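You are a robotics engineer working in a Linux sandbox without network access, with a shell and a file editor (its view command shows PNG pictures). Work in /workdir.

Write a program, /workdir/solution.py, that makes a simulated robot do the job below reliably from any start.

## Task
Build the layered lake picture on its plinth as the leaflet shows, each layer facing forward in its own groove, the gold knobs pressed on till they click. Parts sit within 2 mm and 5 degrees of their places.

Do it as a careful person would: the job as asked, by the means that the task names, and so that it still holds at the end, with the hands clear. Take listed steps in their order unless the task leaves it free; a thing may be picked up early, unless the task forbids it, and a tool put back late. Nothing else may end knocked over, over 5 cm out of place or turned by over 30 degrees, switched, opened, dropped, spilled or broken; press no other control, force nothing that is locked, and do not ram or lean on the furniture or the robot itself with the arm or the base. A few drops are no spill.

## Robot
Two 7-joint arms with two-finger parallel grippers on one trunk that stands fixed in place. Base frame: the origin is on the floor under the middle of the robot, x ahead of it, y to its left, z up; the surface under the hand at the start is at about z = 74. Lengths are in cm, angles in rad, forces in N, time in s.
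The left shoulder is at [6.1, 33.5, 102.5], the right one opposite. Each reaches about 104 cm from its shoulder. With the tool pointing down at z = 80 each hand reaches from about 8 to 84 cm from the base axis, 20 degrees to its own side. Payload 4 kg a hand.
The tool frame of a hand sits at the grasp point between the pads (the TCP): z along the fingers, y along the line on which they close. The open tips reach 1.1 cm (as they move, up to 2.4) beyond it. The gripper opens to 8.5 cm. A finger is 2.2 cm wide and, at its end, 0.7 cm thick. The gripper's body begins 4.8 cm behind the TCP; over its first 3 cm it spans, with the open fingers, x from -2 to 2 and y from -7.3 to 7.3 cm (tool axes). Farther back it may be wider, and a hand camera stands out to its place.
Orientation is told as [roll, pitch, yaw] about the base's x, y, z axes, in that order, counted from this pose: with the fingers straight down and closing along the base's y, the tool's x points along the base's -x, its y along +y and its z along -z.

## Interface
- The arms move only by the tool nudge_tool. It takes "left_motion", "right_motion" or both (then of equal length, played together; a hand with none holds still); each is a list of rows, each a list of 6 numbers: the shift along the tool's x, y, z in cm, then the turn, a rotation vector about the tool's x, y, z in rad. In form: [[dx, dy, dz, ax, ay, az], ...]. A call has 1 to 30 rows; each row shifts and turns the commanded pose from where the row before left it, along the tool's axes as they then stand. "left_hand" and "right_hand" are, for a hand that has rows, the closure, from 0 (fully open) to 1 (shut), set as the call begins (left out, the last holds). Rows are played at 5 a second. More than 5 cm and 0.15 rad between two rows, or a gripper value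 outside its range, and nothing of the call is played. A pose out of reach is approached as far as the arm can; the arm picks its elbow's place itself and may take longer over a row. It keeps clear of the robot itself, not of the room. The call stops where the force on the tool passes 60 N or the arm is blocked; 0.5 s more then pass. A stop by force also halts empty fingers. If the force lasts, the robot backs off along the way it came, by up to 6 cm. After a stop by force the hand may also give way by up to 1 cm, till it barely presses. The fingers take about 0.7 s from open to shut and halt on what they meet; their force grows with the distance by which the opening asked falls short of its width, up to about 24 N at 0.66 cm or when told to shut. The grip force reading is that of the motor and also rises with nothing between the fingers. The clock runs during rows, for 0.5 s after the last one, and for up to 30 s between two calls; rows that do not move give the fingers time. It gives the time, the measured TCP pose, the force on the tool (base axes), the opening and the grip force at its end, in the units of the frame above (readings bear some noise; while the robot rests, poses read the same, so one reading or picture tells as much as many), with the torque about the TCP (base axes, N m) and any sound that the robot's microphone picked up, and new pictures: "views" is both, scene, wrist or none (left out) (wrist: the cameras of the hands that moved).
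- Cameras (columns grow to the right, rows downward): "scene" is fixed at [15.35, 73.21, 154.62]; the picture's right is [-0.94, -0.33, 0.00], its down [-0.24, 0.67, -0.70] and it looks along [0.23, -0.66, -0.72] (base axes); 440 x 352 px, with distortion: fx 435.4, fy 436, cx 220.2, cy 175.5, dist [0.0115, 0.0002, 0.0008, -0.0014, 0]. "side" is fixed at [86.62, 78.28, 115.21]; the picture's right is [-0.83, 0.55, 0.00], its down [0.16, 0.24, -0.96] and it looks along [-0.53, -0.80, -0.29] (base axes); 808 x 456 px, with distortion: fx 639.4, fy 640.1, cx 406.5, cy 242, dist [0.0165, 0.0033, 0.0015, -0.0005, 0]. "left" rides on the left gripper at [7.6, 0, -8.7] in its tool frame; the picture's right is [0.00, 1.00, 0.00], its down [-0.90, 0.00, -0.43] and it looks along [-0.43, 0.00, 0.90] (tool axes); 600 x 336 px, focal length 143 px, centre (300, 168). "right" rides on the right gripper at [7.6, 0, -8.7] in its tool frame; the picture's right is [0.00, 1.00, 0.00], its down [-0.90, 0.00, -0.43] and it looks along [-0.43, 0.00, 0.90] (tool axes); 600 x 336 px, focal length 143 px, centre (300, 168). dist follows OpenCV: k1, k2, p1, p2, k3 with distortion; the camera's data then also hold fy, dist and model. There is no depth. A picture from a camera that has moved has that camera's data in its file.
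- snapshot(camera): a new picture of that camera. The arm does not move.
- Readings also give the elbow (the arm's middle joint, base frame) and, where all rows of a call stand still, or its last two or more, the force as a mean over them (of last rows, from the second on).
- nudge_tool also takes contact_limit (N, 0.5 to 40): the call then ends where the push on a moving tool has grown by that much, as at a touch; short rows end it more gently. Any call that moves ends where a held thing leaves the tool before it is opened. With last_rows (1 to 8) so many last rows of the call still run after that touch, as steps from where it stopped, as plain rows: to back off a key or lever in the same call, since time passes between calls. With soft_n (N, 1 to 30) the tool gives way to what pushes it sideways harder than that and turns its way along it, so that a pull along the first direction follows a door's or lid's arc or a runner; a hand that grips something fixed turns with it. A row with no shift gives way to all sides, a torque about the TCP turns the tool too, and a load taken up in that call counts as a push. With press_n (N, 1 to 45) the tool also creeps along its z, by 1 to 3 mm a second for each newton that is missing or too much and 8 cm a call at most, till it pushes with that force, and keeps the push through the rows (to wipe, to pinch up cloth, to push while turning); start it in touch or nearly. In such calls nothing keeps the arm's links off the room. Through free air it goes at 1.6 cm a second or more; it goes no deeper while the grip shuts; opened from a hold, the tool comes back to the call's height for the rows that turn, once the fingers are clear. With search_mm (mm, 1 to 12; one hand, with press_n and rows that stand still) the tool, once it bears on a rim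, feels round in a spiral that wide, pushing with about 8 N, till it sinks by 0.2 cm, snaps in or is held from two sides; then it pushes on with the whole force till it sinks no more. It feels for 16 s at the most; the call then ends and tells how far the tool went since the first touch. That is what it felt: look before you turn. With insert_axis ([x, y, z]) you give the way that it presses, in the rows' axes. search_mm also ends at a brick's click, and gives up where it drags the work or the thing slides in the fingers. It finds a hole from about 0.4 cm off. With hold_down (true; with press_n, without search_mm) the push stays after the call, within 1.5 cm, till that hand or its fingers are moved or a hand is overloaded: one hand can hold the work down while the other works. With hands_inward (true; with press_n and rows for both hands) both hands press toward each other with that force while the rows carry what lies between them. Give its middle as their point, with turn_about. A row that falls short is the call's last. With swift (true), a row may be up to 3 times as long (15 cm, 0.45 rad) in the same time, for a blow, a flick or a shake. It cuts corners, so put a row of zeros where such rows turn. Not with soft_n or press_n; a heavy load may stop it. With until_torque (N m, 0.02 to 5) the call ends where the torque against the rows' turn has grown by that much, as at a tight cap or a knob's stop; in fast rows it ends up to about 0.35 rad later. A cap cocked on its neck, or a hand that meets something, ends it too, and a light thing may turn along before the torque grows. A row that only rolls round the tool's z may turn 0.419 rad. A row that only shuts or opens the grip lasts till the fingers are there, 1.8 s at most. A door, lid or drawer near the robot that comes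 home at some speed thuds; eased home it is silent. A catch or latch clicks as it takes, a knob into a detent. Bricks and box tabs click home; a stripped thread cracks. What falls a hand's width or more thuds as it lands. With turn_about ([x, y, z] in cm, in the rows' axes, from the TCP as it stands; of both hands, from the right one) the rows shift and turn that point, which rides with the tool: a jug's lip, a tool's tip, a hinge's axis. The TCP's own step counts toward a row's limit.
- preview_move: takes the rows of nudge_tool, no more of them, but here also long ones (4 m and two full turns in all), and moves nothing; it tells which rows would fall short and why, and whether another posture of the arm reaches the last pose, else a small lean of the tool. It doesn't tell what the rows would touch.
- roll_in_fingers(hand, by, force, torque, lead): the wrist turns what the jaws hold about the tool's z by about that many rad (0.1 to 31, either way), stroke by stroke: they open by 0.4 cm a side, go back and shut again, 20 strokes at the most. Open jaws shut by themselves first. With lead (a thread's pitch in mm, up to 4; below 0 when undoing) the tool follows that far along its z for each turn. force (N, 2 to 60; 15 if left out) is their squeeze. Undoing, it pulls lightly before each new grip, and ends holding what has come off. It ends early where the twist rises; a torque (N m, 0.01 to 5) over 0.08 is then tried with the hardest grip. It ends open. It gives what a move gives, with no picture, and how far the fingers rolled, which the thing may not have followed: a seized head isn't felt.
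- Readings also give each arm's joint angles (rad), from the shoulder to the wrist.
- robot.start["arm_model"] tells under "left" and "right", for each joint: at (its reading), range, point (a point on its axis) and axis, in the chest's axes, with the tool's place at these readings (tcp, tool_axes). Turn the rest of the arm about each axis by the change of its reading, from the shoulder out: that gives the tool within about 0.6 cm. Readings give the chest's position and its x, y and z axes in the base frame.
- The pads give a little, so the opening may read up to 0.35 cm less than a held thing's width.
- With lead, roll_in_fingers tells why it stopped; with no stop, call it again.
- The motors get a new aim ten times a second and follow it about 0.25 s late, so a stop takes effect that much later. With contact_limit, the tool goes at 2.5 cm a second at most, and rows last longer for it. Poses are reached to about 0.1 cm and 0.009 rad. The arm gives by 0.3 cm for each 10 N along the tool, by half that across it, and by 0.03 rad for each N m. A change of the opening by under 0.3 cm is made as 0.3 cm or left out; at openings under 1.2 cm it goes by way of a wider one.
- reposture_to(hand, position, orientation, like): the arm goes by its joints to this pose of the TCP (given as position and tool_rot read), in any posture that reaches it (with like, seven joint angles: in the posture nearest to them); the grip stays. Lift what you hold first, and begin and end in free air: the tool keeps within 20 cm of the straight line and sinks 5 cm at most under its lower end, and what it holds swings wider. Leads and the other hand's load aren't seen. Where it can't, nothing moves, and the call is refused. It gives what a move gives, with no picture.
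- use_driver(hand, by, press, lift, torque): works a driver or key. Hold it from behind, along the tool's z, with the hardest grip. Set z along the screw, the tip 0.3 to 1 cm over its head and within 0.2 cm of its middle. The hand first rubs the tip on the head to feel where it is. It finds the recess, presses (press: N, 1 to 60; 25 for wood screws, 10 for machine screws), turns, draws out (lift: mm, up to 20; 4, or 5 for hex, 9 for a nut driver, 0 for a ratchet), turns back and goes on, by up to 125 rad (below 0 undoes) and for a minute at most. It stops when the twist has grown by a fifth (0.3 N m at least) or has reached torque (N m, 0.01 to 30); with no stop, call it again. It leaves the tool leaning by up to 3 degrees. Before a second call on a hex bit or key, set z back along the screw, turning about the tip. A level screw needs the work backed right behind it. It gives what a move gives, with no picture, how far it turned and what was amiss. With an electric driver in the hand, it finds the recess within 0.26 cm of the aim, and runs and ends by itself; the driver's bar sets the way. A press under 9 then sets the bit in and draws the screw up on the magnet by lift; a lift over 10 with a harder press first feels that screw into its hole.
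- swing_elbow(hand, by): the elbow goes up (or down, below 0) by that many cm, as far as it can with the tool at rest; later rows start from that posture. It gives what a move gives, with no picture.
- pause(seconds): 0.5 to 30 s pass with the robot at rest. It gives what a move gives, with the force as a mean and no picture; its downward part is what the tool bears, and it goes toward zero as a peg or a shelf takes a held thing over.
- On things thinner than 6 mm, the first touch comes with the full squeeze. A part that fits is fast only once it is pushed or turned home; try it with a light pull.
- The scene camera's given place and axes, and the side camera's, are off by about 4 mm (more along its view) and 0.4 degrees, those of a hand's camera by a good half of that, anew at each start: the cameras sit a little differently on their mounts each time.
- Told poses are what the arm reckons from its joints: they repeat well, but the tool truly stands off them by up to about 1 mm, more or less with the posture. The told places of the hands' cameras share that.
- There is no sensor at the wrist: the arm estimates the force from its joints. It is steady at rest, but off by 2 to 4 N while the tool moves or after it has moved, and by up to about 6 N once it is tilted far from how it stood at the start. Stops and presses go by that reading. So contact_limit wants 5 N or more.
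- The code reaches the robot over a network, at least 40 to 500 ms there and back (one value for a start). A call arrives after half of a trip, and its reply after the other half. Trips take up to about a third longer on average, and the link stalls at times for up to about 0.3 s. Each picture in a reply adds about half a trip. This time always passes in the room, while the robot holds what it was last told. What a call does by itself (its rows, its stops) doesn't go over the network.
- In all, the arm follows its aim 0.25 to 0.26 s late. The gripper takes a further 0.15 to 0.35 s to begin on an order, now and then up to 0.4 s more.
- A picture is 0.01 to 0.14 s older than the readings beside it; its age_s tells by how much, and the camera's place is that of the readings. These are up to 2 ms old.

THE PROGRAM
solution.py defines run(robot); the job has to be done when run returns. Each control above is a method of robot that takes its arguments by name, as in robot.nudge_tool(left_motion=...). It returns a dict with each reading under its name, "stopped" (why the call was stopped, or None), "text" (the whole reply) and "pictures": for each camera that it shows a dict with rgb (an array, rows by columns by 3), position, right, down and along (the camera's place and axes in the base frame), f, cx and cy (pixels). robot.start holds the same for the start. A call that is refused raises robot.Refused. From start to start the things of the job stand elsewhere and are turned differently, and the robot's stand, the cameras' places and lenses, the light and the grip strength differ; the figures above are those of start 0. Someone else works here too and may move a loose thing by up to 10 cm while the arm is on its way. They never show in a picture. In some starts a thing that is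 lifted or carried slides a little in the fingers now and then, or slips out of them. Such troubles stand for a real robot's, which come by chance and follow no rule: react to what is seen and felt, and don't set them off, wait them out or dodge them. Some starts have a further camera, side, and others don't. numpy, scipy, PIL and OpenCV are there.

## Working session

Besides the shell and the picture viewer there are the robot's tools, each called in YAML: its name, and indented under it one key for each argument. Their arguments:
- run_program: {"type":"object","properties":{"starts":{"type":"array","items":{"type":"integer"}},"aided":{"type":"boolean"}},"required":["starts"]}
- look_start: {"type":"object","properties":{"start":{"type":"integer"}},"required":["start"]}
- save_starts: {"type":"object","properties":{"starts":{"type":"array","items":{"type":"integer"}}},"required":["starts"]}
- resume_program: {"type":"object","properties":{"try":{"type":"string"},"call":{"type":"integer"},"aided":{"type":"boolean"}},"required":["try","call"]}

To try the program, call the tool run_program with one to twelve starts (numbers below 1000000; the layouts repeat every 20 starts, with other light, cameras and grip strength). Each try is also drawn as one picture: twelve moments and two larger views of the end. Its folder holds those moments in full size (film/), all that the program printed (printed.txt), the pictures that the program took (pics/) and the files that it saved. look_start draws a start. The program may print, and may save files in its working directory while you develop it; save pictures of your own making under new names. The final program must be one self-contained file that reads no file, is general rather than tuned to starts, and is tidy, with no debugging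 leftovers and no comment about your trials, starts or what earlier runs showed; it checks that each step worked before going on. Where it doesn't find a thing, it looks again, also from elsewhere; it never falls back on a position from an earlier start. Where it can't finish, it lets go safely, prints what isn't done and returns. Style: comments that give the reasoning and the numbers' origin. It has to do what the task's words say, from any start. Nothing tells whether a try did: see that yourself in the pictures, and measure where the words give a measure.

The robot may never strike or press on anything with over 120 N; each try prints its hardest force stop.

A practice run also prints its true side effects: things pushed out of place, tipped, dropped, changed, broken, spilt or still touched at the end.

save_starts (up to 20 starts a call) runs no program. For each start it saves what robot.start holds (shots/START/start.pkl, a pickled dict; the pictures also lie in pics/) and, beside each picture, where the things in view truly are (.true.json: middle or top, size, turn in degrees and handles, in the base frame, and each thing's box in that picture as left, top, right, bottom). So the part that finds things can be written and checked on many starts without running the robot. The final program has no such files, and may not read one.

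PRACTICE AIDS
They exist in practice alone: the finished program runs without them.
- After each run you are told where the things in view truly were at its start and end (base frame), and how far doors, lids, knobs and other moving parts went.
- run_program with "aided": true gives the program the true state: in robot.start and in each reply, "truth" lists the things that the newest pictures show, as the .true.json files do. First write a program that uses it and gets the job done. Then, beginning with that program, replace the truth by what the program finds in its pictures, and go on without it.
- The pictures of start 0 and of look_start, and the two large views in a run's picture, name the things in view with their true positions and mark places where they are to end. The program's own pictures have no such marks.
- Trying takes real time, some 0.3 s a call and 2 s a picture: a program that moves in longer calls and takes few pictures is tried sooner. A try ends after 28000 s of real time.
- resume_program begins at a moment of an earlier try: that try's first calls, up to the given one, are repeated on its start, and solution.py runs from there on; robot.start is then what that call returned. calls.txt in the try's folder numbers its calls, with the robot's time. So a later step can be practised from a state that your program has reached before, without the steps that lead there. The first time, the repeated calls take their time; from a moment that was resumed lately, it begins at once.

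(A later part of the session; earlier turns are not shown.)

```bash
cd /workdir && wc -l src/*.py && cat dev/b.sh && cat dev/e16.py && cat dev/e9.py
```

```text
    95 src/a_head.py
   317 src/b_arm.py
   215 src/c_view.py
   145 src/d_models.py
   185 src/e_plan.py
   265 src/f_small.py
   236 src/g_fallen.py
   491 src/m_builder.py
   155 src/n_rescue.py
   380 src/o_small.py
  2484 total
cd /workdir; sh dev/mk.sh; cat dev/lib.py dev/rec.py dev/${1:-e9}.py > solution.py; python3 dev/lint.py

def run(robot):
    robot=Spy(robot); P=lambda d: Pose(d['p'],d['R'])
    # the state of the earlier try whose left or right hand stood where this one starts
    cands=[]
    import glob
    for f in glob.glob('/workdir/runs/02[25]_start*/state.pkl'):
        S=pickle.load(open(f,'rb')); calls=open(f.replace('state.pkl','log.pkl'),'rb'); 
        for s in ([S] if 'name' in S else S.values()):
            cands.append((f,s))
    want=open('/workdir/dev/which.txt').read().split()
    times={}
    for f,s in cands:
        for line in open(f.replace('state.pkl','calls.txt')):
            w=line.replace(':',' ').split()
            if w and w[0]==str(s['n']): times[(f,s['name'])]=line
    import re
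    t=robot.start['time_s']
    f,S=min(cands,key=lambda c: min([abs(float(x)-t) for x in re.findall(r'\d+\.\d+',times.get((c[0],c[1]['name']),''))[:1]] or [1e9]))
    note('state',f,S['name'],t,times.get((f,S['name']),'')[:60])
    b=Builder(robot); b.plinth,b.board,b.rack_board=P(S['plinth']),P(S['board']),P(S['rack_board']); b.leaflet_x=b.board.p[0]+16; b.right.chain.wall=b.board.p[1]-WALL
    for h in (b.left,b.right):
        h.fix=P(S['fix'][h.side]); h.table=S['table'][h.side]; h.bias=S['bias'][h.side]; h.read(robot.start); h.aim=h.pose; h.closure=1-h.width/8.5
    b.calibrated={b.left,b.right}
    try:
        if 'rack' in S:
            kind=[l for l in LAYERS if l.name.startswith(S['name'])][0]; b.rack_pose=P(S['rack_pose']); b.rack={l:S['rack'][l.name.split()[0]] for l in LAYERS[LAYERS.index(kind):]}
            b.parked={b.right}; b.active=b.left; b.rack_sure=True
            b.attempt(b.set_side,b.right); b.attempt(b.set_side,b.right)
            steps=[(b.set_layer,b.left,l) for l in LAYERS[LAYERS.index(kind):][:int(want[0])]]; last=b.stand(kind)
        else:
            b.rack_pose=b.rack_board*flat(0,0,0,np.pi/2); b.parked={b.left}; last=P(S['last'])
            if S['name']=='side':
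                sides=find_sides(b.board_views(b.right,b.board)[0],footprint(b.board,*BOARD[:2])); b.spare=[Box(s,*SIDE_BOX) for s in sides]
                steps=[(b.set_side,b.right)]*2
            else:
                b.attempt(b.set_side,b.right); b.attempt(b.set_side,b.right); steps=[(b.set_plate,b.right)]; b.rack={}
        first=steps[0][0]; flag=[1]
        def fallen(hand,*a):
            if flag: flag.clear(); b.last=last; b.astray=True
            return first(hand,*a)
        fallen.__name__=first.__name__
        b.attempt(fallen,*steps[0][1:])
        for s in steps[1:]: b.attempt(*s)
        print('done')
    except Exception:
        note(traceback.format_exc()[-900:]); print('CRASH',traceback.format_exc()[-200:])
    finally: save()

def run(robot):
    robot=Spy(robot)
    try: Builder(robot).build()
    except Exception:
        note(traceback.format_exc()[-900:]); print('CRASH')
    finally: save()
```

```bash
cd /workdir && cat src/a_head.py src/b_arm.py
```

```text
from contextlib import suppress
from itertools import product

import cv2
import numpy as np
from scipy import ndimage
from scipy.optimize import linear_sum_assignment
from scipy.spatial.transform import Rotation

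UP = np.array([0.0, 0.0, 1.0])
HAND_DOWN = np.diag([-1.0, 1.0, -1.0])      # tool axes at roll = pitch = yaw = 0


class Trouble(Exception):
    """A step did not work, and may be tried afresh."""


class Lost(Trouble):
    """The carried part is no longer in the fingers."""


class Awkward(Trouble):
    """This hand can't get at something; the other one may."""


class GiveUp(Exception):
    """A step did not work, and another try would not help."""


FAILURES = (Trouble, ValueError, IndexError, cv2.error)     # the others arise where a picture shows nothing to fit


def unit(v):
    v = np.asarray(v, float)
    return v / np.linalg.norm(v)


def turn(vector):
    return cv2.Rodrigues(np.asarray(vector, float))[0]


def turn_of(matrix):
    return Rotation.from_matrix(matrix).as_rotvec()


def about_z(angle):
    return turn([0.0, 0.0, angle])


def wrap(angle):
    return (angle + np.pi) % (2 * np.pi) - np.pi


class Pose:
    """A rigid frame: R holds its axes as columns, p is its origin (cm)."""

    def __init__(self, p=(0, 0, 0), R=None):
        self.p = np.array(p, float)
        self.R = np.eye(3) if R is None else np.array(R, float)

    def __mul__(self, other):
        return Pose(self.p + self.R @ other.p, self.R @ other.R)

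    def __call__(self, points):
        return np.asarray(points, float) @ self.R.T + self.p

    @property
    def inv(self):
        return Pose(-self.R.T @ self.p, self.R.T)

    @property
    def yaw(self):
        return np.arctan2(self.R[1, 0], self.R[0, 0])

    def shifted(self, by):
        return Pose(self.p + by, self.R)

    def raised(self, by):
        return Pose(self.p + by * UP, self.R)

    def at_height(self, z):
        return Pose([self.p[0], self.p[1], z], self.R)

    def moved(self, step):
        """Shifted and turned along its own axes by a 6-vector."""
        return self * Pose(step[:3], turn(step[3:]))


def flat(x, y, z, yaw):
    return Pose([x, y, z], about_z(yaw))


def hand_down(p, yaw, lean=0.0):
    """Fingers down. The camera lies toward yaw + 180 degrees; a lean lowers it."""
    return Pose(p, about_z(yaw) @ HAND_DOWN @ turn([0, -lean, 0]))


# ---------------------------------------------------------------- arms

class Chain:
    """Kinematics of one arm, from the model given with the start."""

    def __init__(self, start, side):
        model = start["arm_model"][side]
        chest = Pose(start["chest position"], np.array(start["chest axes"]).T)
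        self.q0 = np.array(model["at"])
        self.limits = np.array(model["range"])
        self.points = chest(model["point"])
        self.axes = np.array([unit(chest.R @ a) for a in model["axis"]])
        axes = Rotation.from_matrix(np.array(model["tool_axes"]).T).as_matrix()
        self.tool = chest * Pose(model["tcp"], axes)
        self.wrist = np.linalg.norm(self.tool.p - self.points[5])
        # Shoulder to wrist, with the elbow still bent by half a radian.
        self.span = 0.968 * np.linalg.norm(np.diff(self.points[1::2], axis=0), axis=1).sum()
        self.wall = -np.inf           # the y of a wall on the robot's right

    def ceiling(self, pose):
        """The greatest height at which the arm can hold the tool over this place."""
        wrist = pose.p - self.wrist * pose.R[:, 2] - self.points[1]
        rise = self.span ** 2 - wrist[0] ** 2 - wrist[1] ** 2
        return pose.p[2] - wrist[2] + np.sqrt(rise) if rise > 0 else -np.inf

    def forward(self, q):
        R, t, points, axes = np.eye(3), np.zeros(3), [], []
        for point, axis, angle in zip(self.points, self.axes, q - self.q0):
            points.append(R @ point + t)
            axes.append(R @ axis)
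            step = turn(axis * angle)
            t = t + R @ (point - step @ point)
            R = R @ step
        return Pose(t, R) * self.tool, np.array(points), np.array(axes)

    def error(self, pose, q):
        """The way from the tool to the pose, and the Jacobian; 30 cm count as one radian."""
        now, points, axes = self.forward(q)
        error = np.r_[(pose.p - now.p) / 30, cv2.Rodrigues(pose.R @ now.R.T)[0].ravel()]
        return error, np.vstack([np.cross(axes, now.p - points).T / 30, axes.T])

    def solve(self, pose, q):
        """Newton steps from q; the third joint (the elbow's swing) stays as it is."""
        q = np.array(q, float)
        for _ in range(30):
            error, J = self.error(pose, q)
            if np.linalg.norm(error) < 5e-4:
                return q
            J[:, 2] = 0
            step = np.linalg.solve(J.T @ J + 1e-4 * np.eye(7), J.T @ error)
            q += step * min(1.0, 0.6 / np.abs(step).max())
        return None

    def follow(self, poses, q):
        """The joints after these poses, moving as little as they can, as rows move them.

        None if a joint comes near its stop or the arm nearly stretches or straightens its wrist.
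        """
        q = np.array(q, float)
        least = min(0.12, self.room(q) - 0.01)
        for pose in poses:
            for _ in range(2):
                error, J = self.error(pose, q)
                q += J.T @ np.linalg.solve(J @ J.T + 1e-4 * np.eye(6), error)
            if np.linalg.norm(error) > 0.03 or self.room(q) < least or q[3] < 0.3:
                return None
        return q if self.off_wall(q) else None

    def off_wall(self, q):
        """Whether the elbow, some 5 cm thick, keeps clear of the wall."""
        return self.forward(q)[1][3, 1] > self.wall + 8

    def room(self, q):
        """Least distance of a joint from its stop (rad). The elbow needs far less: the pose fixes its bend."""
        return np.minimum(q - self.limits[:, 0], (self.limits[:, 1] - q) * [1, 1, 1, 6, 1, 1, 1]).min()

    def posture(self, pose, swings=(0.0, 0.3, -0.3, 0.6, -0.6), margin=0.15):
        """An elbow-up posture that reaches the pose with room at all stops, or None."""
        wrist = pose.p - self.wrist * pose.R[:, 2] - self.points[0]
        heading = np.arctan2(wrist[1], wrist[0])
        roll = (heading - pose.yaw) * self.axes[0][2]
        for swing in swings:
            q = self.solve(pose, [heading * self.axes[0][2], 0.6, swing, 1.5, 0, 1.1, -roll])
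            if q is not None and self.room(wrap(q)) > margin and q[5] > 0.15 and abs(q[4]) < 2.0 and self.off_wall(q):
                return wrap(q)
        return None


class Hand:
    """One arm with its gripper and camera."""

    def __init__(self, robot, side):
        self.robot, self.side = robot, side
        self.chain = Chain(robot.start, side)
        self.closure = 0.0
        self.fix = Pose()             # the camera's true frame within the told one
        self.safe = CLEAR             # the height at which hand and load pass over everything
        self.origin = None            # where it gripped what it holds, and with what opening it came
        self.held = Pose()            # the last thing that it gripped, in the tool's frame
        self.table = None             # the table's tint in this camera
        self.bias = np.zeros(3)       # the tool's place by the camera's reading, less that by its own
        self.read(robot.start)
        self.aim = self.pose          # the commanded pose, from which rows count
        self.sure = True              # False where a touch has left the aim only roughly known

    def read(self, reply):
        side = self.side
        self.reply = reply
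        R = Rotation.from_euler("xyz", reply[side + "_tool_rot"]).as_matrix() @ HAND_DOWN
        self.pose = Pose(reply[side + "_position"] + self.bias, R)
        self.q = np.array(reply[side + "_joint angles"])
        self.force = np.array(reply[side + "_force"])
        self.width = reply[side + "_gripper_width"]

    def call(self, control, **arguments):
        try:
            self.read(getattr(self.robot, control)(**arguments))
        except self.robot.Refused as why:
            raise Trouble("the %s arm refused a move: %s" % (self.side, why))

    def play(self, poses, opening=None, **options):
        """Send the poses as rows. Returns why the call stopped, or None."""
        if opening is not None:
            self.closure = float(np.clip(1 - opening / 8.5, 0, 1))
        for first in range(0, len(poses), 30):
            rows, last = [], self.aim
            for pose in poses[first:first + 30]:
                step = last.inv * pose
                rows.append([float(v) for v in np.r_[step.p, turn_of(step.R)]])
                last = pose
            arguments = {self.side + "_motion": rows, **options}
            if opening is not None and first == 0:
                arguments[self.side + "_hand"] = self.closure
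            self.call("nudge_tool", **arguments)
            self.aim = last
            if self.reply["stopped"] or "press_n" in options or "soft_n" in options:
                self.aim, self.sure = self.pose, False
            if self.reply["stopped"]:
                return self.reply["stopped"]
        return None

    def line(self, goal, step=4.0, start=None):
        """Poses on the straight way to the goal, at most step cm and 0.147 rad apart."""
        start = start or self.aim
        swing = turn_of(start.R.T @ goal.R)
        n = int(max(1, np.ceil(np.linalg.norm(goal.p - start.p) / step - 1e-6),
                    np.ceil(np.linalg.norm(swing) / 0.147)))
        return [Pose(start.p + (goal.p - start.p) * k / n, start.R @ turn(swing * k / n))
                for k in range(1, n + 1)]

    def check(self, stopped):
        if stopped and "left the tool" in stopped:
            self.origin = None
            raise Lost("the part slipped out of the %s hand" % self.side)
        if stopped:
            raise Trouble("the %s hand %s" % (self.side, stopped))

    def arrive(self, stopped):
        """Check a move through free air, and keep the aim in step with the readings."""
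        self.check(stopped)
        for _ in range(2):
            off = self.aim.inv * self.pose
            off = np.r_[off.p, turn_of(off.R)]
            short = self.sure and (np.linalg.norm(off[:3]) > 0.4 or np.linalg.norm(off[3:]) > 0.02)
            if not short:
                self.aim = self.aim.moved(off * (0.4 if self.sure else 1.0))
                self.sure = True
                return
            self.check(self.play([self.aim] * 3))         # it may only be lagging
        self.aim, self.sure = self.pose, False
        raise Awkward("the %s hand fell short of its aim" % self.side)

    def advance(self, goal, step, force):
        """Straight to the goal, or till something bears. Returns whether it did."""
        stopped = self.play(self.line(goal, step), contact_limit=force)
        if stopped and "as much as was asked" not in stopped:
            self.check(stopped)
        return bool(stopped)

    def lower(self, z, step=0.4, force=6):
        return self.advance(self.aim.at_height(z), step, force)

    def touch(self, z):
        """Lower a held part so slowly that it won't be pushed along in the pads. Returns the height reached."""
        self.lower(z, 0.1, 5)
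        return self.pose.p[2]

    def feed(self, aim, rim, end, shifts):
        """Lower a part past a rim, down to the end (both heights of the TCP). Returns whether it went in.

        Where it lands on the rim it is lifted, and tried again at the next shift.
        """
        ahead = about_z(aim.yaw)
        for shift in shifts:
            self.move(self.aim.at_height(rim + 0.35), aim.shifted(ahead @ shift).at_height(rim + 0.35))
            # 0.35 cm too deep means about 4 N, whatever the force reading does.
            self.lower(rim - 0.35, 0.15, 5)
            if self.pose.p[2] < rim - 0.15 and self.touch(end) < rim - 0.6 * (rim - end):
                note("  fed", shift, self.pose.p - aim.p, "%.2f %.2f" % (rim - self.pose.p[2], rim - end))
                return True
            note("  miss", shift, self.pose.p - aim.p, "%.2f" % (rim - self.pose.p[2]))
        return False

    def press(self, force, rows=5, **options):
        """Push straight down with this force, however the tool leans. Returns whether something clicked."""
        down = (self.aim.R.T @ -UP).tolist()
        stopped = self.play([self.aim] * rows, press_n=force, insert_axis=down, **options)
        if stopped and "left the tool" in stopped:
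            self.check(stopped)
        return any(sound in str(self.reply.get("heard")) for sound in ("snap", "click"))

    def move(self, *legs, opening=None, **options):
        """Straight moves that end in free air; a leg is a pose or (pose, cm per row)."""
        poses = []
        for leg in legs:
            goal, step = leg if isinstance(leg, tuple) else (leg, 4.0)
            poses += self.line(goal, step, poses[-1] if poses else None)
        self.arrive(self.play(poses, opening, **options))

    def route(self, goal, height, start, q):
        """Rows up to the height, across and down, and the joints after them; None if there are none.

        The tool turns about the vertical the short way, or the long way if a joint forbids that.
        Far out, the way sinks under the height as far as the arm's length demands.
        """
        def lowered(pose):
            return pose.at_height(min(pose.p[2], max(self.chain.ceiling(pose), min(start.p[2], goal.p[2]))))

        first, over = (pose.at_height(max(height, pose.p[2])) for pose in (start, goal))
        up = self.line(lowered(first), start=start) if lowered(first).p[2] > start.p[2] else []
        down = self.line(goal, start=lowered(over)) if lowered(over).p[2] > goal.p[2] else []
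        whole = over.R @ first.R.T
        short = np.arctan2(whole[1, 0] - whole[0, 1], whole[0, 0] + whole[1, 1])
        tilt = turn_of((about_z(short) @ first.R).T @ over.R)
        way = max(np.linalg.norm(over.p - first.p), np.linalg.norm(lowered(over).p - lowered(first).p))
        for spin in (short, short - np.copysign(2 * np.pi, short)):
            n = int(max(1, np.ceil(way / 4.0), np.ceil((abs(spin) + np.linalg.norm(tilt)) / 0.145)))
            rows = list(up)
            for k in np.arange(1, n + 1) / n:
                pose = Pose(first.p + (over.p - first.p) * k, about_z(spin * k) @ first.R @ turn(tilt * k))
                rows += self.line(lowered(pose), 4.9, rows[-1] if rows else start)
            rows += down or self.line(goal, start=rows[-1])[int(np.allclose(goal.p, rows[-1].p)):]
            end = self.chain.follow(rows, q)
            if end is not None:
                return rows, end
        return None

    def travel(self, goal, height=0.0, opening=None):
        """Go to the goal by way of the height; by the joints where rows can't do it."""
        if abs(self.q[2]) > 1.0:              # rows let the elbow drift sideways over time
            self.call("swing_elbow", hand=self.side, by=30)
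        way = self.route(goal, height, self.aim, self.q)
        if way:
            self.arrive(self.play(way[0], opening))
            return

        def high(pose):                       # going by the joints, the tool may sink by some cm on the way
            return pose.at_height(max(pose.p[2], min(height + 4, self.chain.ceiling(pose))))

        # The change of posture ends over the goal, or nearer to the place where the arm has most freedom.
        inward = (self.chain.points[1] * [1, 0.7, 0] + [36, 0, 0] - goal.p) * [1, 1, 0]
        for share in (0, 0.3, 0.6, 1):
            via = high(goal.shifted(share * inward))
            q = self.chain.posture(via)
            if q is not None and (share == 0 or self.route(goal, height, via, q)):
                self.move(high(self.aim), opening=opening)
                self.reposture(via, q)
                self.arrive(self.play(self.route(goal, height, via, q)[0] if share else self.line(goal)))
                return
        raise Awkward("out of the %s hand's reach" % self.side)

    def reposture(self, goal, q):
        angles = Rotation.from_matrix(goal.R @ HAND_DOWN).as_euler("xyz")
        self.call("reposture_to", hand=self.side, position=(goal.p - self.bias).tolist(),
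                  orientation=angles.tolist(), like=q.tolist())
        self.aim = self.pose if self.reply["stopped"] else goal
        self.arrive(self.reply["stopped"])

    def grip(self, opening):
        """Drive the fingers to this opening (cm) and wait for them."""
        self.play([self.aim], opening)
        return self.width

    def pinch(self, width):
        """Close on a frail thing in the least steps there are (0.3 cm, about 12 N) till it is held."""
        for opening in np.arange(width + 0.24, width - 1.1, -0.31):
            self.play([self.aim] * 3, opening)
            if self.reply[self.side + "_gripper_force"] > 11:
                break
        return self.width

    def let_go(self, opening, rise):
        self.grip(opening)
        self.origin, self.safe = None, CLEAR
        self.move(self.aim.raised(rise))

    def feel(self, pose, point, depth, height=1.5):
        """Lower the shut fingertips, turned as in the pose, on a point. Returns how far over it they stop."""
        # Of leaning fingers only the lower edge touches.
        tip = [-np.clip(8 * pose.R[2, 0], -1.0, 1.0), 0, finger_reach(0)]
        over = pose.shifted(point - pose(tip))
        self.move(over.raised(height), opening=0)
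        self.grip(0)
        return self.touch(over.p[2] - depth) - over.p[2]

    def look(self):
        """A picture. Its camera pose is the finest reading there is, so it also trims the others."""
        view = View(self.robot.snapshot(camera=self.side)["pictures"][self.side], self.fix, self.width)
        if self.table is None:
            self.table = table_tint(view)
        view.colours = Colours(view.rgb, self.table)
        trim = 0.3 * (view.tool.p - self.pose.p)
        self.bias = self.bias + trim
        self.aim, self.pose = self.aim.shifted(trim), self.pose.shifted(trim)
        return view
```

```bash
cd /workdir && cat src/m_builder.py
```

```text
# ---------------------------------------------------------------- the job

TOP = TABLE + PLINTH[2] + PANEL[2]      # of the sides' panels, once they stand in the plinth
CLEAR = TOP + 6.5                       # TCP height at which empty fingers pass over pins and knobs
WALL = 42.0                             # a wall may stand this far to the right of the frame board's middle


def camera_over(point, z, yaw):
    """The tool pose, fingers down, that puts the camera at height z over the point."""
    pose = hand_down([0, 0, 0], yaw)
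    return pose.shifted([point[0], point[1], z] - pose.R @ MOUNT.p)


def refine(views, pose, edges, spread, reaches=(6, 3, 1.5), boxes=None):
    """Fit a thing's pose to the pictures; spread is its expected error along and about its axes."""
    fit = Fit(views, lambda x: [(v.camera, pose.moved(x)) for v in views], edges, np.zeros(6),
              np.maximum(spread, 1e-4), reaches, boxes)
    return pose.moved(fit.x), fit


def slid_in_pads(view, held, edges, height, shift, least=0.03):
    """A part that slides may also turn, about its point at this height, and move across by about shift.

    Returns its pose in the tool's frame. Under 0.03 rad a picture is no surer of the turn than the grip was.
    """
    pivot = Pose(held([0, 0, height]))

    def slid(x):
        return pivot.moved([x[0], 0, 0, 0, x[1], 0]) * pivot.inv * held

    fit = Fit([view], lambda x: [(view.camera, view.tool * slid(x))], edges, [0, 0], [shift, 0.1], (14, 4, 2))
    note("  slid", view.index, "%.2f %.1f" % (fit.x[0], np.degrees(fit.x[1])), fit.count, fit.sought)
    return slid(fit.x * [1, abs(fit.x[1]) > least]) if fit.share > 0.7 else held


class Builder:
    def __init__(self, robot):
        self.right, self.left = Hand(robot, "right"), Hand(robot, "left")
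        self.parked, self.calibrated = set(), set()
        self.active = self.right        # the hand at work
        self.plinth = self.board = self.rack_board = self.rack_pose = None
        self.built = []                 # (pose, low, high) of what stands on the plinth, in its frame
        self.marks = []                 # (pose, edges) of those things that help to measure it
        self.spare = []                 # the box of the side that still stands on its board
        self.rack = {}                  # the slot of each layer that isn't built in yet
        self.rack_sure = False          # whether the rack was last found where it was expected
        self.last = None                # where the step's side, layer or plate was last known to be
        self.astray = False             # whether it has to be sought
        self.crowns = []                # (seat, height) of the knobs and roses in their places
        self.overview, self.emptied = None, []      # the last high picture, and spots cleared since
        self.misses = []                # tool poses at which a knob or rose could not be gripped
        self.passed_on = []             # places at which one was left to the other hand
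        self.leaflet_x = None

    # ---- hands

    def park(self, hand):
        """Out to its own side, clear of the other arm and of the work."""
        if hand not in self.parked:
            shoulder = hand.chain.points[1]
            place = [shoulder[0] + 36, shoulder[1] + np.copysign(18, shoulder[1]), TOP + 19]
            place[1] = max(place[1], hand.chain.wall + 13)          # the camera stands out by 10 cm
            hand.travel(self.easiest(hand, [hand_down(place, k * np.pi / 4) for k in range(8)]), CLEAR + 4)
            self.parked.add(hand)

    def other(self, hand):
        return self.left if hand is self.right else self.right

    def use(self, hand):
        self.park(self.other(hand))
        self.parked.discard(hand)
        self.active = hand
        if hand not in self.calibrated and self.plinth:
            self.calibrate(hand)

    @staticmethod
    def effort(hand, poses):
        """How far the last joint has to turn, and the tool to lean, to pass these poses; inf if out of reach."""
        postures = [hand.chain.posture(pose, margin=0.25) for pose in poses]
        if any(q is None for q in postures):
            return np.inf
        rolls = np.array([hand.q[6] + hand.q[2]] + [q[6] for q in postures])
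        awkward = 4 * np.maximum(np.abs(rolls[1:]) - 2.2, 0).sum() + 30 * any(q[2] for q in postures)
        return np.abs(np.diff(rolls)).sum() + awkward + 100 * max(1 + pose.R[2, 2] for pose in poses)

    def easiest(self, hand, options, poses=lambda option: [option], extra=0.0):
        efforts = np.array([self.effort(hand, poses(option)) for option in options]) + extra
        if not options or efforts.min() == np.inf:
            raise Awkward("out of the %s hand's reach" % hand.side)
        return options[int(efforts.argmin())]

    def easiest_grip(self, hand, grips, part, seats):
        """The tool's pose on a part, and the width, of the grip that best suits its place and one of its seats."""
        ways = list(product(grips, seats))
        grip, _ = self.easiest(hand, ways, lambda way: [part * way[0].pose, self.plinth * way[1] * way[0].pose],
                               [grip.flaw for grip, _ in ways])
        return grip.pose, grip.width

    def look_down(self, hand, point, z, yaws=np.arange(8) * np.pi / 4):
        """A picture from over the point; from lower down if the arm can't hold the camera so high."""
        poses = [camera_over(point, z, yaw) for yaw in yaws]
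        poses = [pose.at_height(min(pose.p[2], hand.chain.ceiling(pose) - 1)) for pose in poses]
        lowest = min(z + MOUNT.p[2], max(pose.p[2] for pose in poses)) - 3
        hand.travel(self.easiest(hand, [pose for pose in poses if pose.p[2] > max(lowest, CLEAR - 2)]), hand.safe)
        return hand.look()

    # ---- the plinth

    def boxes(self, view, load=None):
        """What hides the plinth; a load is (pose in the tool's frame, low, high)."""
        boxes = [Box(self.plinth * pose, low, high) for pose, low, high in self.built]
        return boxes + ([Box(view.tool * load[0], *load[1:])] if load else [])

    def edges(self, view, pose):
        return plinth_edges(view, pose) + [e.placed(place) for place, more in self.marks for e in more(view, pose * place)]

    def track_plinth(self, *views, load=None):
        """Measure the plinth where it was last seen. False if it isn't there any more."""
        pose, fit = refine(views, self.plinth, self.edges, [0.5, 0.5, 0.05, 0, 0, 0.05],
                           boxes=lambda view: self.boxes(view, load))
        note("  plinth", views[-1].index, fit.x[:3], "%.2f" % np.degrees(fit.x[5]), fit.error[:2], fit.count, fit.sought)
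        if fit.share < 0.55 or fit.error[:2].max() > 0.1:
            return False
        self.plinth = pose.at_height(TABLE + PLINTH[2])
        return True

    def seek_plinth(self, hand):
        """Look for the plinth from high up, then measure it from nearer."""
        for shift in ([0, 0], [-6, -8], [-6, 8]):
            view = self.look_down(hand, self.plinth.p[:2] + shift, TOP + 27)
            pose, fit = find_plinth([view], self.plinth.p)
            last = self.plinth
            self.plinth = pose * flat(0, 0, 0, np.pi * (abs(wrap(pose.yaw - last.yaw)) > np.pi / 2))
            note("  sought plinth", pose.p, fit)
            if fit > 0.25 and self.track_plinth(view):
                return
            self.plinth = last
        raise Trouble("the plinth isn't to be seen")

    def face_plinth(self, view):
        """Settle which way the plinth faces: its dark slots lie toward the back."""
        spots = np.array([[s * SLOT[0], y, -0.2] for s in (-1, 1) for y in np.arange(1.4, 3.1, 0.2)])
        ways = [self.plinth, self.plinth * flat(0, 0, 0, np.pi)]
        self.plinth = min(ways, key=lambda way: view.sample(view.pixels(way(spots)), view.colours.light).mean())

    def calibrate(self, hand):
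        """Find how the camera sits on its mount, from three turns of the hand over the plinth."""
        for _ in range(3):
            away = self.plinth.p - hand.chain.points[0]
            yaws = np.arctan2(away[1], away[0]) - np.radians([70, 180, 290])
            views = []
            for yaw in yaws[::-1 if (hand.q[6] + hand.q[2]) < 0 else 1]:
                hand.travel(camera_over(self.plinth.p, TOP + 15.5, yaw), CLEAR)
                views.append(hand.look())
                if len(views) == 1 and not self.built:
                    self.plinth, _ = find_plinth(views, self.plinth.p)
                    self.face_plinth(views[0])
            guess = self.plinth
            # The mount is said to be off by about 3 mm and 0.3 degrees.
            fit = Fit(views, lambda x: [(v.told.moved(x[:6]), guess.moved(np.r_[x[6:9], 0, 0, x[9]])) for v in views],
                      self.edges, np.zeros(10), [0.3] * 3 + [0.005] * 3 + [1, 1, 0.02, 0.1], (7, 4, 2, 1.5), self.boxes)
            note("cal", hand.side, MOUNT.R @ fit.x[:3], np.degrees(fit.x[3:6]), fit.x[6:9], fit.count, fit.sought)
            if fit.share > 0.75:
                hand.fix = Pose().moved(fit.x[:6])
                self.plinth = guess.moved(np.r_[fit.x[6:9], 0, 0, fit.x[9]])
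                self.plinth.p[2] = TABLE + PLINTH[2]
                self.calibrated.add(hand)
                return
            self.seek_plinth(hand)
        raise Trouble("the %s camera could not be calibrated" % hand.side)

    def survey(self, hand):
        """Find the plinth and the two boards from high over the middle of the table."""
        for place in ([40, -4], [48, -14], [32, 4]):
            view = self.look_down(hand, place, TOP + 35, [0, -np.pi])
            plinth, plinth_fit = find_plinth([view])
            plate, plate_fit = find_plate([view], footprint(plinth, 10, 6.4))
            board, board_fit = find_board([view], near(plate.p, 14))
            rack, rack_fit = find_board([view], ~near(board.p, 25))
            note("survey", plinth.p, plinth_fit, plate.p, plate_fit, board.p, board_fit, rack.p, rack_fit)
            if min(plinth_fit, plate_fit) > 0.45 and min(board_fit, rack_fit) > 0.3:
                self.plinth, self.board, self.rack_board = plinth, board, rack
                self.rack_pose = rack * flat(0, 0, 0, np.pi / 2)
                self.leaflet_x = board.p[0] + 16
                self.right.chain.wall = board.p[1] - WALL
                return
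        raise Trouble("the plinth and the two boards aren't all to be seen")

    def hover(self, hand, pose_for, *load):
        """Carry a part to pose_for(plinth), and look from there; follow the plinth if it has moved."""
        for _ in range(3):
            hand.travel(pose_for(self.plinth), hand.safe)
            view = hand.look()
            if self.track_plinth(view, load=load):
                return view
            self.seek_plinth(hand)
        raise Trouble("the plinth can't be measured")

    # ---- the sides

    def board_views(self, hand, board):
        """Two pictures from over a board, and the board in them."""
        for _ in range(2):
            views = [self.look_down(hand, board.p[:2] + [6 * s, 1.5 * s], TOP + 27, [-np.pi / 2, np.pi / 2]) for s in (-1, 1)]
            found, fit = find_board(views, near(board.p, 14))
            note("  board", found.p, np.degrees(found.yaw), fit)
            if fit < 0.3:
                raise Trouble("a board isn't to be seen")
            moved, board = np.linalg.norm(found.p - board.p), found
            if moved < 3:
                break
        return views, board

    def take_side(self, hand, kind, slots):
        self.last = self.board
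        views, self.board = self.board_views(hand, self.board)
        sides = find_sides(views, footprint(self.board, *BOARD[:2]))
        if not sides:
            raise Trouble("no side stands on the board")
        side, *others = sorted(sides, key=lambda side: np.linalg.norm(side.p - self.plinth.p))
        self.spare = [Box(other, *SIDE_BOX) for other in others]
        grip, width = self.easiest_grip(hand, kind.usual, side, slots)
        end_on = self.easiest(hand, [way.pose for way in kind.usual[:2]], lambda look: [side * look, side * grip])
        for _ in range(3):
            hand.travel((side * end_on).raised(6), CLEAR, min(width + 2, 7.4))
            view = hand.look()
            side, fit = refine([view], side, side_edges, [0.4, 0.4, 0.05, 0.003, 0.003, 0.08])
            note("side seen", view.index, fit.x[:3], np.degrees(fit.x[3:]), fit.count, fit.sought)
            if fit.share < 0.5:
                break
            if fit.share > 0.75:
                return self.take(hand, side, grip, width)
        raise Trouble("the side isn't where it was")

    def take(self, hand, part, grip, width, frail=False):
        """Come down on a part and grip it. Returns its pose in the tool's frame."""
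        goal = part * grip
        hand.travel(goal.raised(np.clip(hand.aim.p[2] - goal.p[2], 3.5, 6)), hand.aim.p[2])
        return self.close_on(hand, part, grip, width, frail=frail)

    @staticmethod
    def close_on(hand, part, grip, width, slack=0.0, frail=False):
        """Go straight on to a part and grip it; the tips may meet the ground up to slack before they are there."""
        start, goal, opening = hand.aim, part * grip, hand.width
        if hand.advance(goal, 0.5, 8):
            if np.linalg.norm(hand.pose.p - goal.p) > slack:
                hand.move(start)
                raise Trouble("the fingers met something on their way")
            # They stay on it with about 5 N, for all that they reach further as they shut.
            hand.play([hand.aim * Pose([0, 0, finger_reach(opening) - finger_reach(width) + 0.15])])
        got = hand.pinch(width) if frail else hand.grip(0)
        note("  gripped %.2f %.0f N" % (got, hand.reply[hand.side + "_gripper_force"]), goal.inv(hand.pose.p))
        if abs(got - width) > 0.08 + 0.08 * width:
            hand.grip(opening)
            hand.move(start)
            raise Trouble("the fingers closed to %.2f cm, not %.2f" % (got, width))
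        hand.origin = goal, opening
        # The pads turn and centre the part; only its place along them stays as it was seen.
        held = hand.look().tool.inv * part
        hand.held = Pose(np.array([1, 0, 1]) * held.p + [0, grip.inv.p[1], 0], grip.inv.R)
        return hand.held

    def fetch(self, hand, kind, seats, from_kit):
        """Take a big part in a grip that will do at one of its seats. Returns the hand that has it, and how."""
        return self.rescue(kind, seats) if self.astray else (hand, from_kit(hand, kind, seats))

    def held_pose(self, view, held, edges, spread):
        pose, fit = refine([view], view.tool * held, edges, spread, (7, 4, 2, 1.5))
        note("  held", view.index, fit.x[:3], np.degrees(fit.x[3:]), fit.count, fit.sought)
        return view.tool.inv * pose if fit.share > 0.5 else held

    def set_side(self, hand):
        # The far one first, so that the second needn't pass over it.
        slots = [flat(sign * SLOT[0], SLOT[1], 0, np.pi * (sign > 0)) for sign in (-1, 1)]
        slot = max((slot for slot in slots if not any(np.allclose(slot.p, pose.p) for pose, *_ in self.built)),
                   key=lambda slot: np.linalg.norm((self.plinth * slot).p - self.board.p))
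        hand, held = self.fetch(hand, Side(), [slot], self.take_side)
        hand.safe = max(hand.safe, CLEAR + 9)
        hand.move((hand.aim.raised(2.4), 0.8))
        if not any(self.plug_side(hand, slot, held) for _ in range(2)):
            raise Trouble("the side's tenon doesn't go into its slot")
        self.right_side(hand, slot, held)
        self.built.append((slot, *SIDE_BOX))
        self.spare = []
        self.marks.append((slot, top_edges))

    def plug_side(self, hand, slot, held):
        """Bring the held side's tenon into its slot. Returns whether it went in."""
        # The pads hold 3 cm of the side, so it may hang up to that much lower than it was taken.
        self.hover(hand, lambda plinth: (plinth * slot * held.inv).raised(TENON + 3.3), held, *SIDE_BOX)
        seat, height = self.plinth * slot, 3.3
        for _ in range(3):
            # A touch beside the slot tells how far it has slid.
            home = seat * held.inv
            hand.move(hand.aim.raised(0.5), home.shifted(0.5 * seat.R[:, 0]).raised(TENON + height))
            rim = hand.touch(home.p[2] + TENON - 0.6)
            slide, height = rim - home.p[2] - TENON, 0.7
            note("  rim %.2f" % slide)
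            if abs(slide) < 0.25:
                break
            view = hand.look()
            held = view.tool.inv * (view.tool * held).raised(-slide)
            held = slid_in_pads(view, held, held_side_edges, PANEL[2] - 1, 0.5)
        fed = hand.feed(home, rim, rim - TENON + 0.1, pattern(0.13, 0.35))
        hand.move(hand.aim.raised(0 if fed else 2))
        return fed

    def right_side(self, hand, slot, held):
        """Press the side home and let go. A tenon can wedge with the side leaning; then it is set upright."""
        width, grip = hand.width, held.inv
        for _ in range(3):
            hand.press(10)
            hand.let_go(min(width + 2, 7.4), 6)
            hand.move(camera_over((self.plinth * slot).p, TOP + 15, hand.aim.yaw - np.pi))
            view = hand.look()
            if not self.track_plinth(view, load=(view.tool.inv * self.plinth * slot, *SIDE_BOX)):
                self.seek_plinth(hand)
            seat = self.plinth * slot
            _, fit = refine([view], seat, top_edges, [0.3, 0.6, 0.1, 0, 0, 0.01], (10, 5, 2, 1.5))
            note("  side top", view.index, fit.x[:3], fit.count, fit.sought)
            if fit.share < 0.4:
                raise Lost("the side doesn't stand in its slot")
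            if abs(fit.x[1]) < 0.25:            # the ribs' bevels take up 0.3 cm
                return
            self.take(hand, seat * Pose([0, 0, 0.1], turn([-fit.x[1] / PANEL[2], 0, 0])), grip, width)
            hand.origin = None
            hand.check(hand.play(hand.line((seat * grip).raised(0.1), 0.15)))
        raise GiveUp("a side sticks aslant in its slot")

    # ---- the layers

    def read_rack(self, hand):
        """Find the rack, and by their colours which layer stands in which slot."""
        views, self.rack_board = self.board_views(hand, self.rack_board)
        slots = list(self.rack.values()) or range(-3, 4)
        pose, fit = find_rack(views, slots, self.rack_board)
        if fit < 0.3:
            raise Trouble("the layers aren't to be seen in their rack")
        self.rack_pose = pose
        if not self.rack:
            tints = [layer_tint(views, pose * Pose([0, RACK_PITCH * k, 0])) for k in slots]
            costs = np.array([[layer.unlike(seen) for seen in tints] for layer in LAYERS])
            _, chosen = linear_sum_assignment(costs)
            note("rack", pose.p, np.degrees(pose.yaw), fit, chosen, costs[np.arange(7), chosen])
            self.rack = {layer: slots[k] for layer, k in zip(LAYERS, chosen)}

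    def stand(self, layer):
        return self.rack_pose * Pose([0, RACK_PITCH * self.rack[layer], 0])

    def take_layer(self, hand, kind, grooves):
        if self.rack:
            self.last = self.stand(kind)
        if not self.rack_sure:
            self.read_rack(hand)
        self.last = layer = self.stand(kind)
        self.rack_sure = False
        grip, width = self.easiest_grip(hand, kind.usual[:4], layer, grooves)
        for looks in range(3):
            over = camera_over(layer.p, layer.p[2] + LAYER[2] + 15.5, (layer * grip).yaw - np.pi)
            hand.travel(over * Pose([0.3, 0, 0]), hand.aim.p[2] if looks else CLEAR, 1.7)
            view = hand.look()
            layer, fit = refine([view], layer, layer_edges, [0.6, 0.4, 0.3, 0.003, 0.002, 0.04], (7, 7, 3, 1.5))
            layer = flat(*layer.p[:2], TABLE + BOARD[2], layer.yaw)
            note(kind.name, view.index, fit.x[:3], np.degrees(fit.x[3:]), fit.error[:2], fit.count, fit.sought)
            if fit.share < 0.5:
                break
            if fit.share > 0.8 and fit.error[0] < 0.06:
                self.rack_pose, self.rack_sure = layer * self.stand(kind).inv * self.rack_pose, True
                return self.take(hand, layer, grip, width)
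        raise Trouble("the %s isn't where it was" % kind.name)

    def set_layer(self, hand, kind):
        groove = Pose([0, SLOT[1] + GROOVE_PITCH * (3 - LAYERS.index(kind)), 0])
        hand, held = self.fetch(hand, kind, [groove], self.take_layer)
        hand.safe = max(hand.safe, CLEAR + 8.5)
        hand.move((hand.aim.raised(1.6), 0.8))
        # From beside the plinth, best from behind, the lower corner shows against the table and the frame is in sight.
        lookout = self.easiest(hand, [Pose([0, y, PANEL[2] + 3.5]) for y in (7.5, -7.5)],
                               lambda pose: [self.plinth * pose * held.inv], [0, 50])
        seen, along = None, 0.0
        for across in (0, 0, 0, 0.15, -0.15, 0, 0.3, -0.3, 0.15, -0.15, 0, 0):
            view = self.hover(hand, lambda plinth: plinth * lookout * held.inv, held, *LAYER_BOX)
            # From one picture to the next, even the least turn in the pads shows.
            before, seen = seen, slid_in_pads(view, seen or held, layer_corner, LAYER[2] - 0.5, 0.001, 0)
            held = seen * before.inv * held if before else slid_in_pads(view, held, layer_corner, LAYER[2] - 0.5, 0.001)
            end = self.slide_in(hand, self.plinth * groove * Pose([along, across, 0]), held)
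            if end is None:
                break
            along, hand.safe = np.clip(along - 0.2 * end, -0.6, 0.6), hand.aim.p[2]      # the mouth is 0.55 cm too wide
        else:
            raise Trouble("the %s doesn't slide in" % kind.name)
        self.seat_layer(hand, self.plinth * groove, kind.name)
        del self.rack[kind]
        self.built.append((groove, *LAYER_BOX))
        hand.move(hand.aim.raised(4))
        self.track_plinth(hand.look())

    @staticmethod
    def slide_in(hand, seat, held):
        """Lower a layer into its grooves. If it won't go, draw it out and tell which end met something (-1, 0, 1)."""
        home = seat * held.inv
        # The fingers are thicker than the gap to the last layer, so they stop just over its top.
        tips = home([[-1.1, 0, finger_reach(0)], [1.1, 0, finger_reach(0)]])[:, 2].min()
        hand.move(home.raised(PANEL[2] + 3.5))
        # 4 N on a corner turn the layer in the pads. The force reading misses that, but the arm's give shows it.
        gives = []
        for height in (PANEL[2] + 1.2, PANEL[2] - 0.55, PANEL[2] - 1.2, TOP + 0.1 - tips):
            goal = hand.aim.at_height(home.p[2] + height)
            stopped = hand.advance(goal, 0.5, 8)
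            gives.append(np.r_[hand.pose.p[2] - goal.p[2], turn_of(hand.pose.R @ goal.R.T) @ seat.R[:, 1]])
            lag, tilt = gives[-1] - gives[0]
            note("  give %.2f %.2f" % (lag, np.degrees(tilt)), stopped)
            if stopped or (lag > 0.14 and len(gives) < 4):
                note("  blocked", hand.pose.p - home.p)
                hand.move((home.at_height(max(hand.pose.p[2], home.p[2] + PANEL[2]) + 0.5), 1.5), home.raised(PANEL[2] + 3.5))
                return -np.sign(tilt) * (abs(tilt) > 0.003)
        return None

    @staticmethod
    def seat_layer(hand, seat, name):
        """Let the layer run down its last 3 cm. If the shutting fingers still meet it, they push it down."""
        hand.play([hand.aim] * 2, 1.3)
        hand.origin, hand.safe = None, CLEAR
        if hand.grip(0) < 0.12:
            return
        tool = hand_down(hand.aim.p, hand.aim.yaw - np.pi)
        hand.move(hand.aim.raised(4), tool.raised(4), opening=1.3)
        for _ in range(3):                      # it wedges like a drawer, so the higher end has to give first
            ends = [seat([x, 0, LAYER[2]]) for x in (-4.5, 4.5)]
            heights = []
            for end in ends:
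                heights.append(hand.feel(tool, end, -0.1, 3.8))
                hand.move(hand.aim.at_height(tool.p[2] + 4))
            note("  ends", heights)
            if max(heights) < 0.25:
                return
            hand.feel(tool, ends[int(np.argmax(heights))], -0.1, 3.8)
            hand.press(15)
            hand.move(hand.aim.at_height(tool.p[2] + 4))
        raise GiveUp("the %s sticks in its grooves" % name)

    # ---- the top plate

    def take_plate(self, hand, kind, seats):
        self.last = self.board
        view = self.look_down(hand, self.board.p, TOP + 24)
        plate, fit = find_plate([view], footprint(self.plinth, 10, 6.4))
        if fit < 0.45:
            raise Trouble("the top plate isn't to be seen")
        plate = plate.at_height(TABLE + 2.3)
        grip, width = self.easiest_grip(hand, kind.usual[:2], plate, seats)
        hand.travel(plate * grip * Pose([-MOUNT.p[0] + 1, 0, -10]), CLEAR, 6.9)
        view = hand.look()
        plate, fit = refine([view], plate, plate_edges, [0.5, 0.5, 0.3, 0, 0, 0.05])
        note("plate", view.index, plate.p, fit.x[:3], np.degrees(fit.x[3:]), fit.count, fit.sought)
        if fit.share < 0.6:
            raise Trouble("the top plate isn't where it was")
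        return self.take(hand, plate, grip, width)

    def set_plate(self, hand):
        seats = [flat(0, SLOT[1], PANEL[2] + PLATE[2], yaw) for yaw in (0, np.pi)]      # it fits either way round
        hand, held = self.fetch(hand, Plate(), seats, self.take_plate)
        seat = self.easiest(hand, seats, lambda seat: [self.plinth * seat * held.inv])
        hand.safe = max(hand.safe, CLEAR + 1)
        hand.move((hand.aim.raised(1.6), 0.8))

        # The plate would hide the frame, so the camera looks from behind and from in front of its middle.
        def aside(y):
            return Pose([-(seat * held.inv)(MOUNT.p)[0], y, PIN + 4]) * seat * held.inv

        first = self.hover(hand, lambda plinth: plinth * aside(7.5), held, *PLATE_BOX)
        hand.move(self.plinth * aside(-7))
        view = hand.look()
        self.track_plinth(first, view, load=(held, *PLATE_BOX))
        held = self.held_pose(view, held, held_plate_edges, [0.2, 0.1, 0.5, 0.01, 0.04, 0.01])
        home = self.plinth * seat * held.inv
        hand.move(home.raised(PIN + 4), home.raised(PIN + 0.5))
        hand.lower(home.p[2] - 0.3, 0.3)
        note("  plate depth", hand.pose.p - home.p)
        if hand.pose.p[2] > home.p[2] + 0.5:
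            hand.press(12, 2, search_mm=3)
        hand.press(10)
        note("  plate depth", hand.pose.p - home.p)
        if hand.pose.p[2] > home.p[2] + 0.4:
            raise Trouble("the top plate didn't go down over the pins")
        hand.let_go(6.9, 6)
        self.built.append((seat, *PLATE_BOX))
        self.marks = [(seat, fitted_plate_edges)]
        self.track_plinth(hand.look())
```

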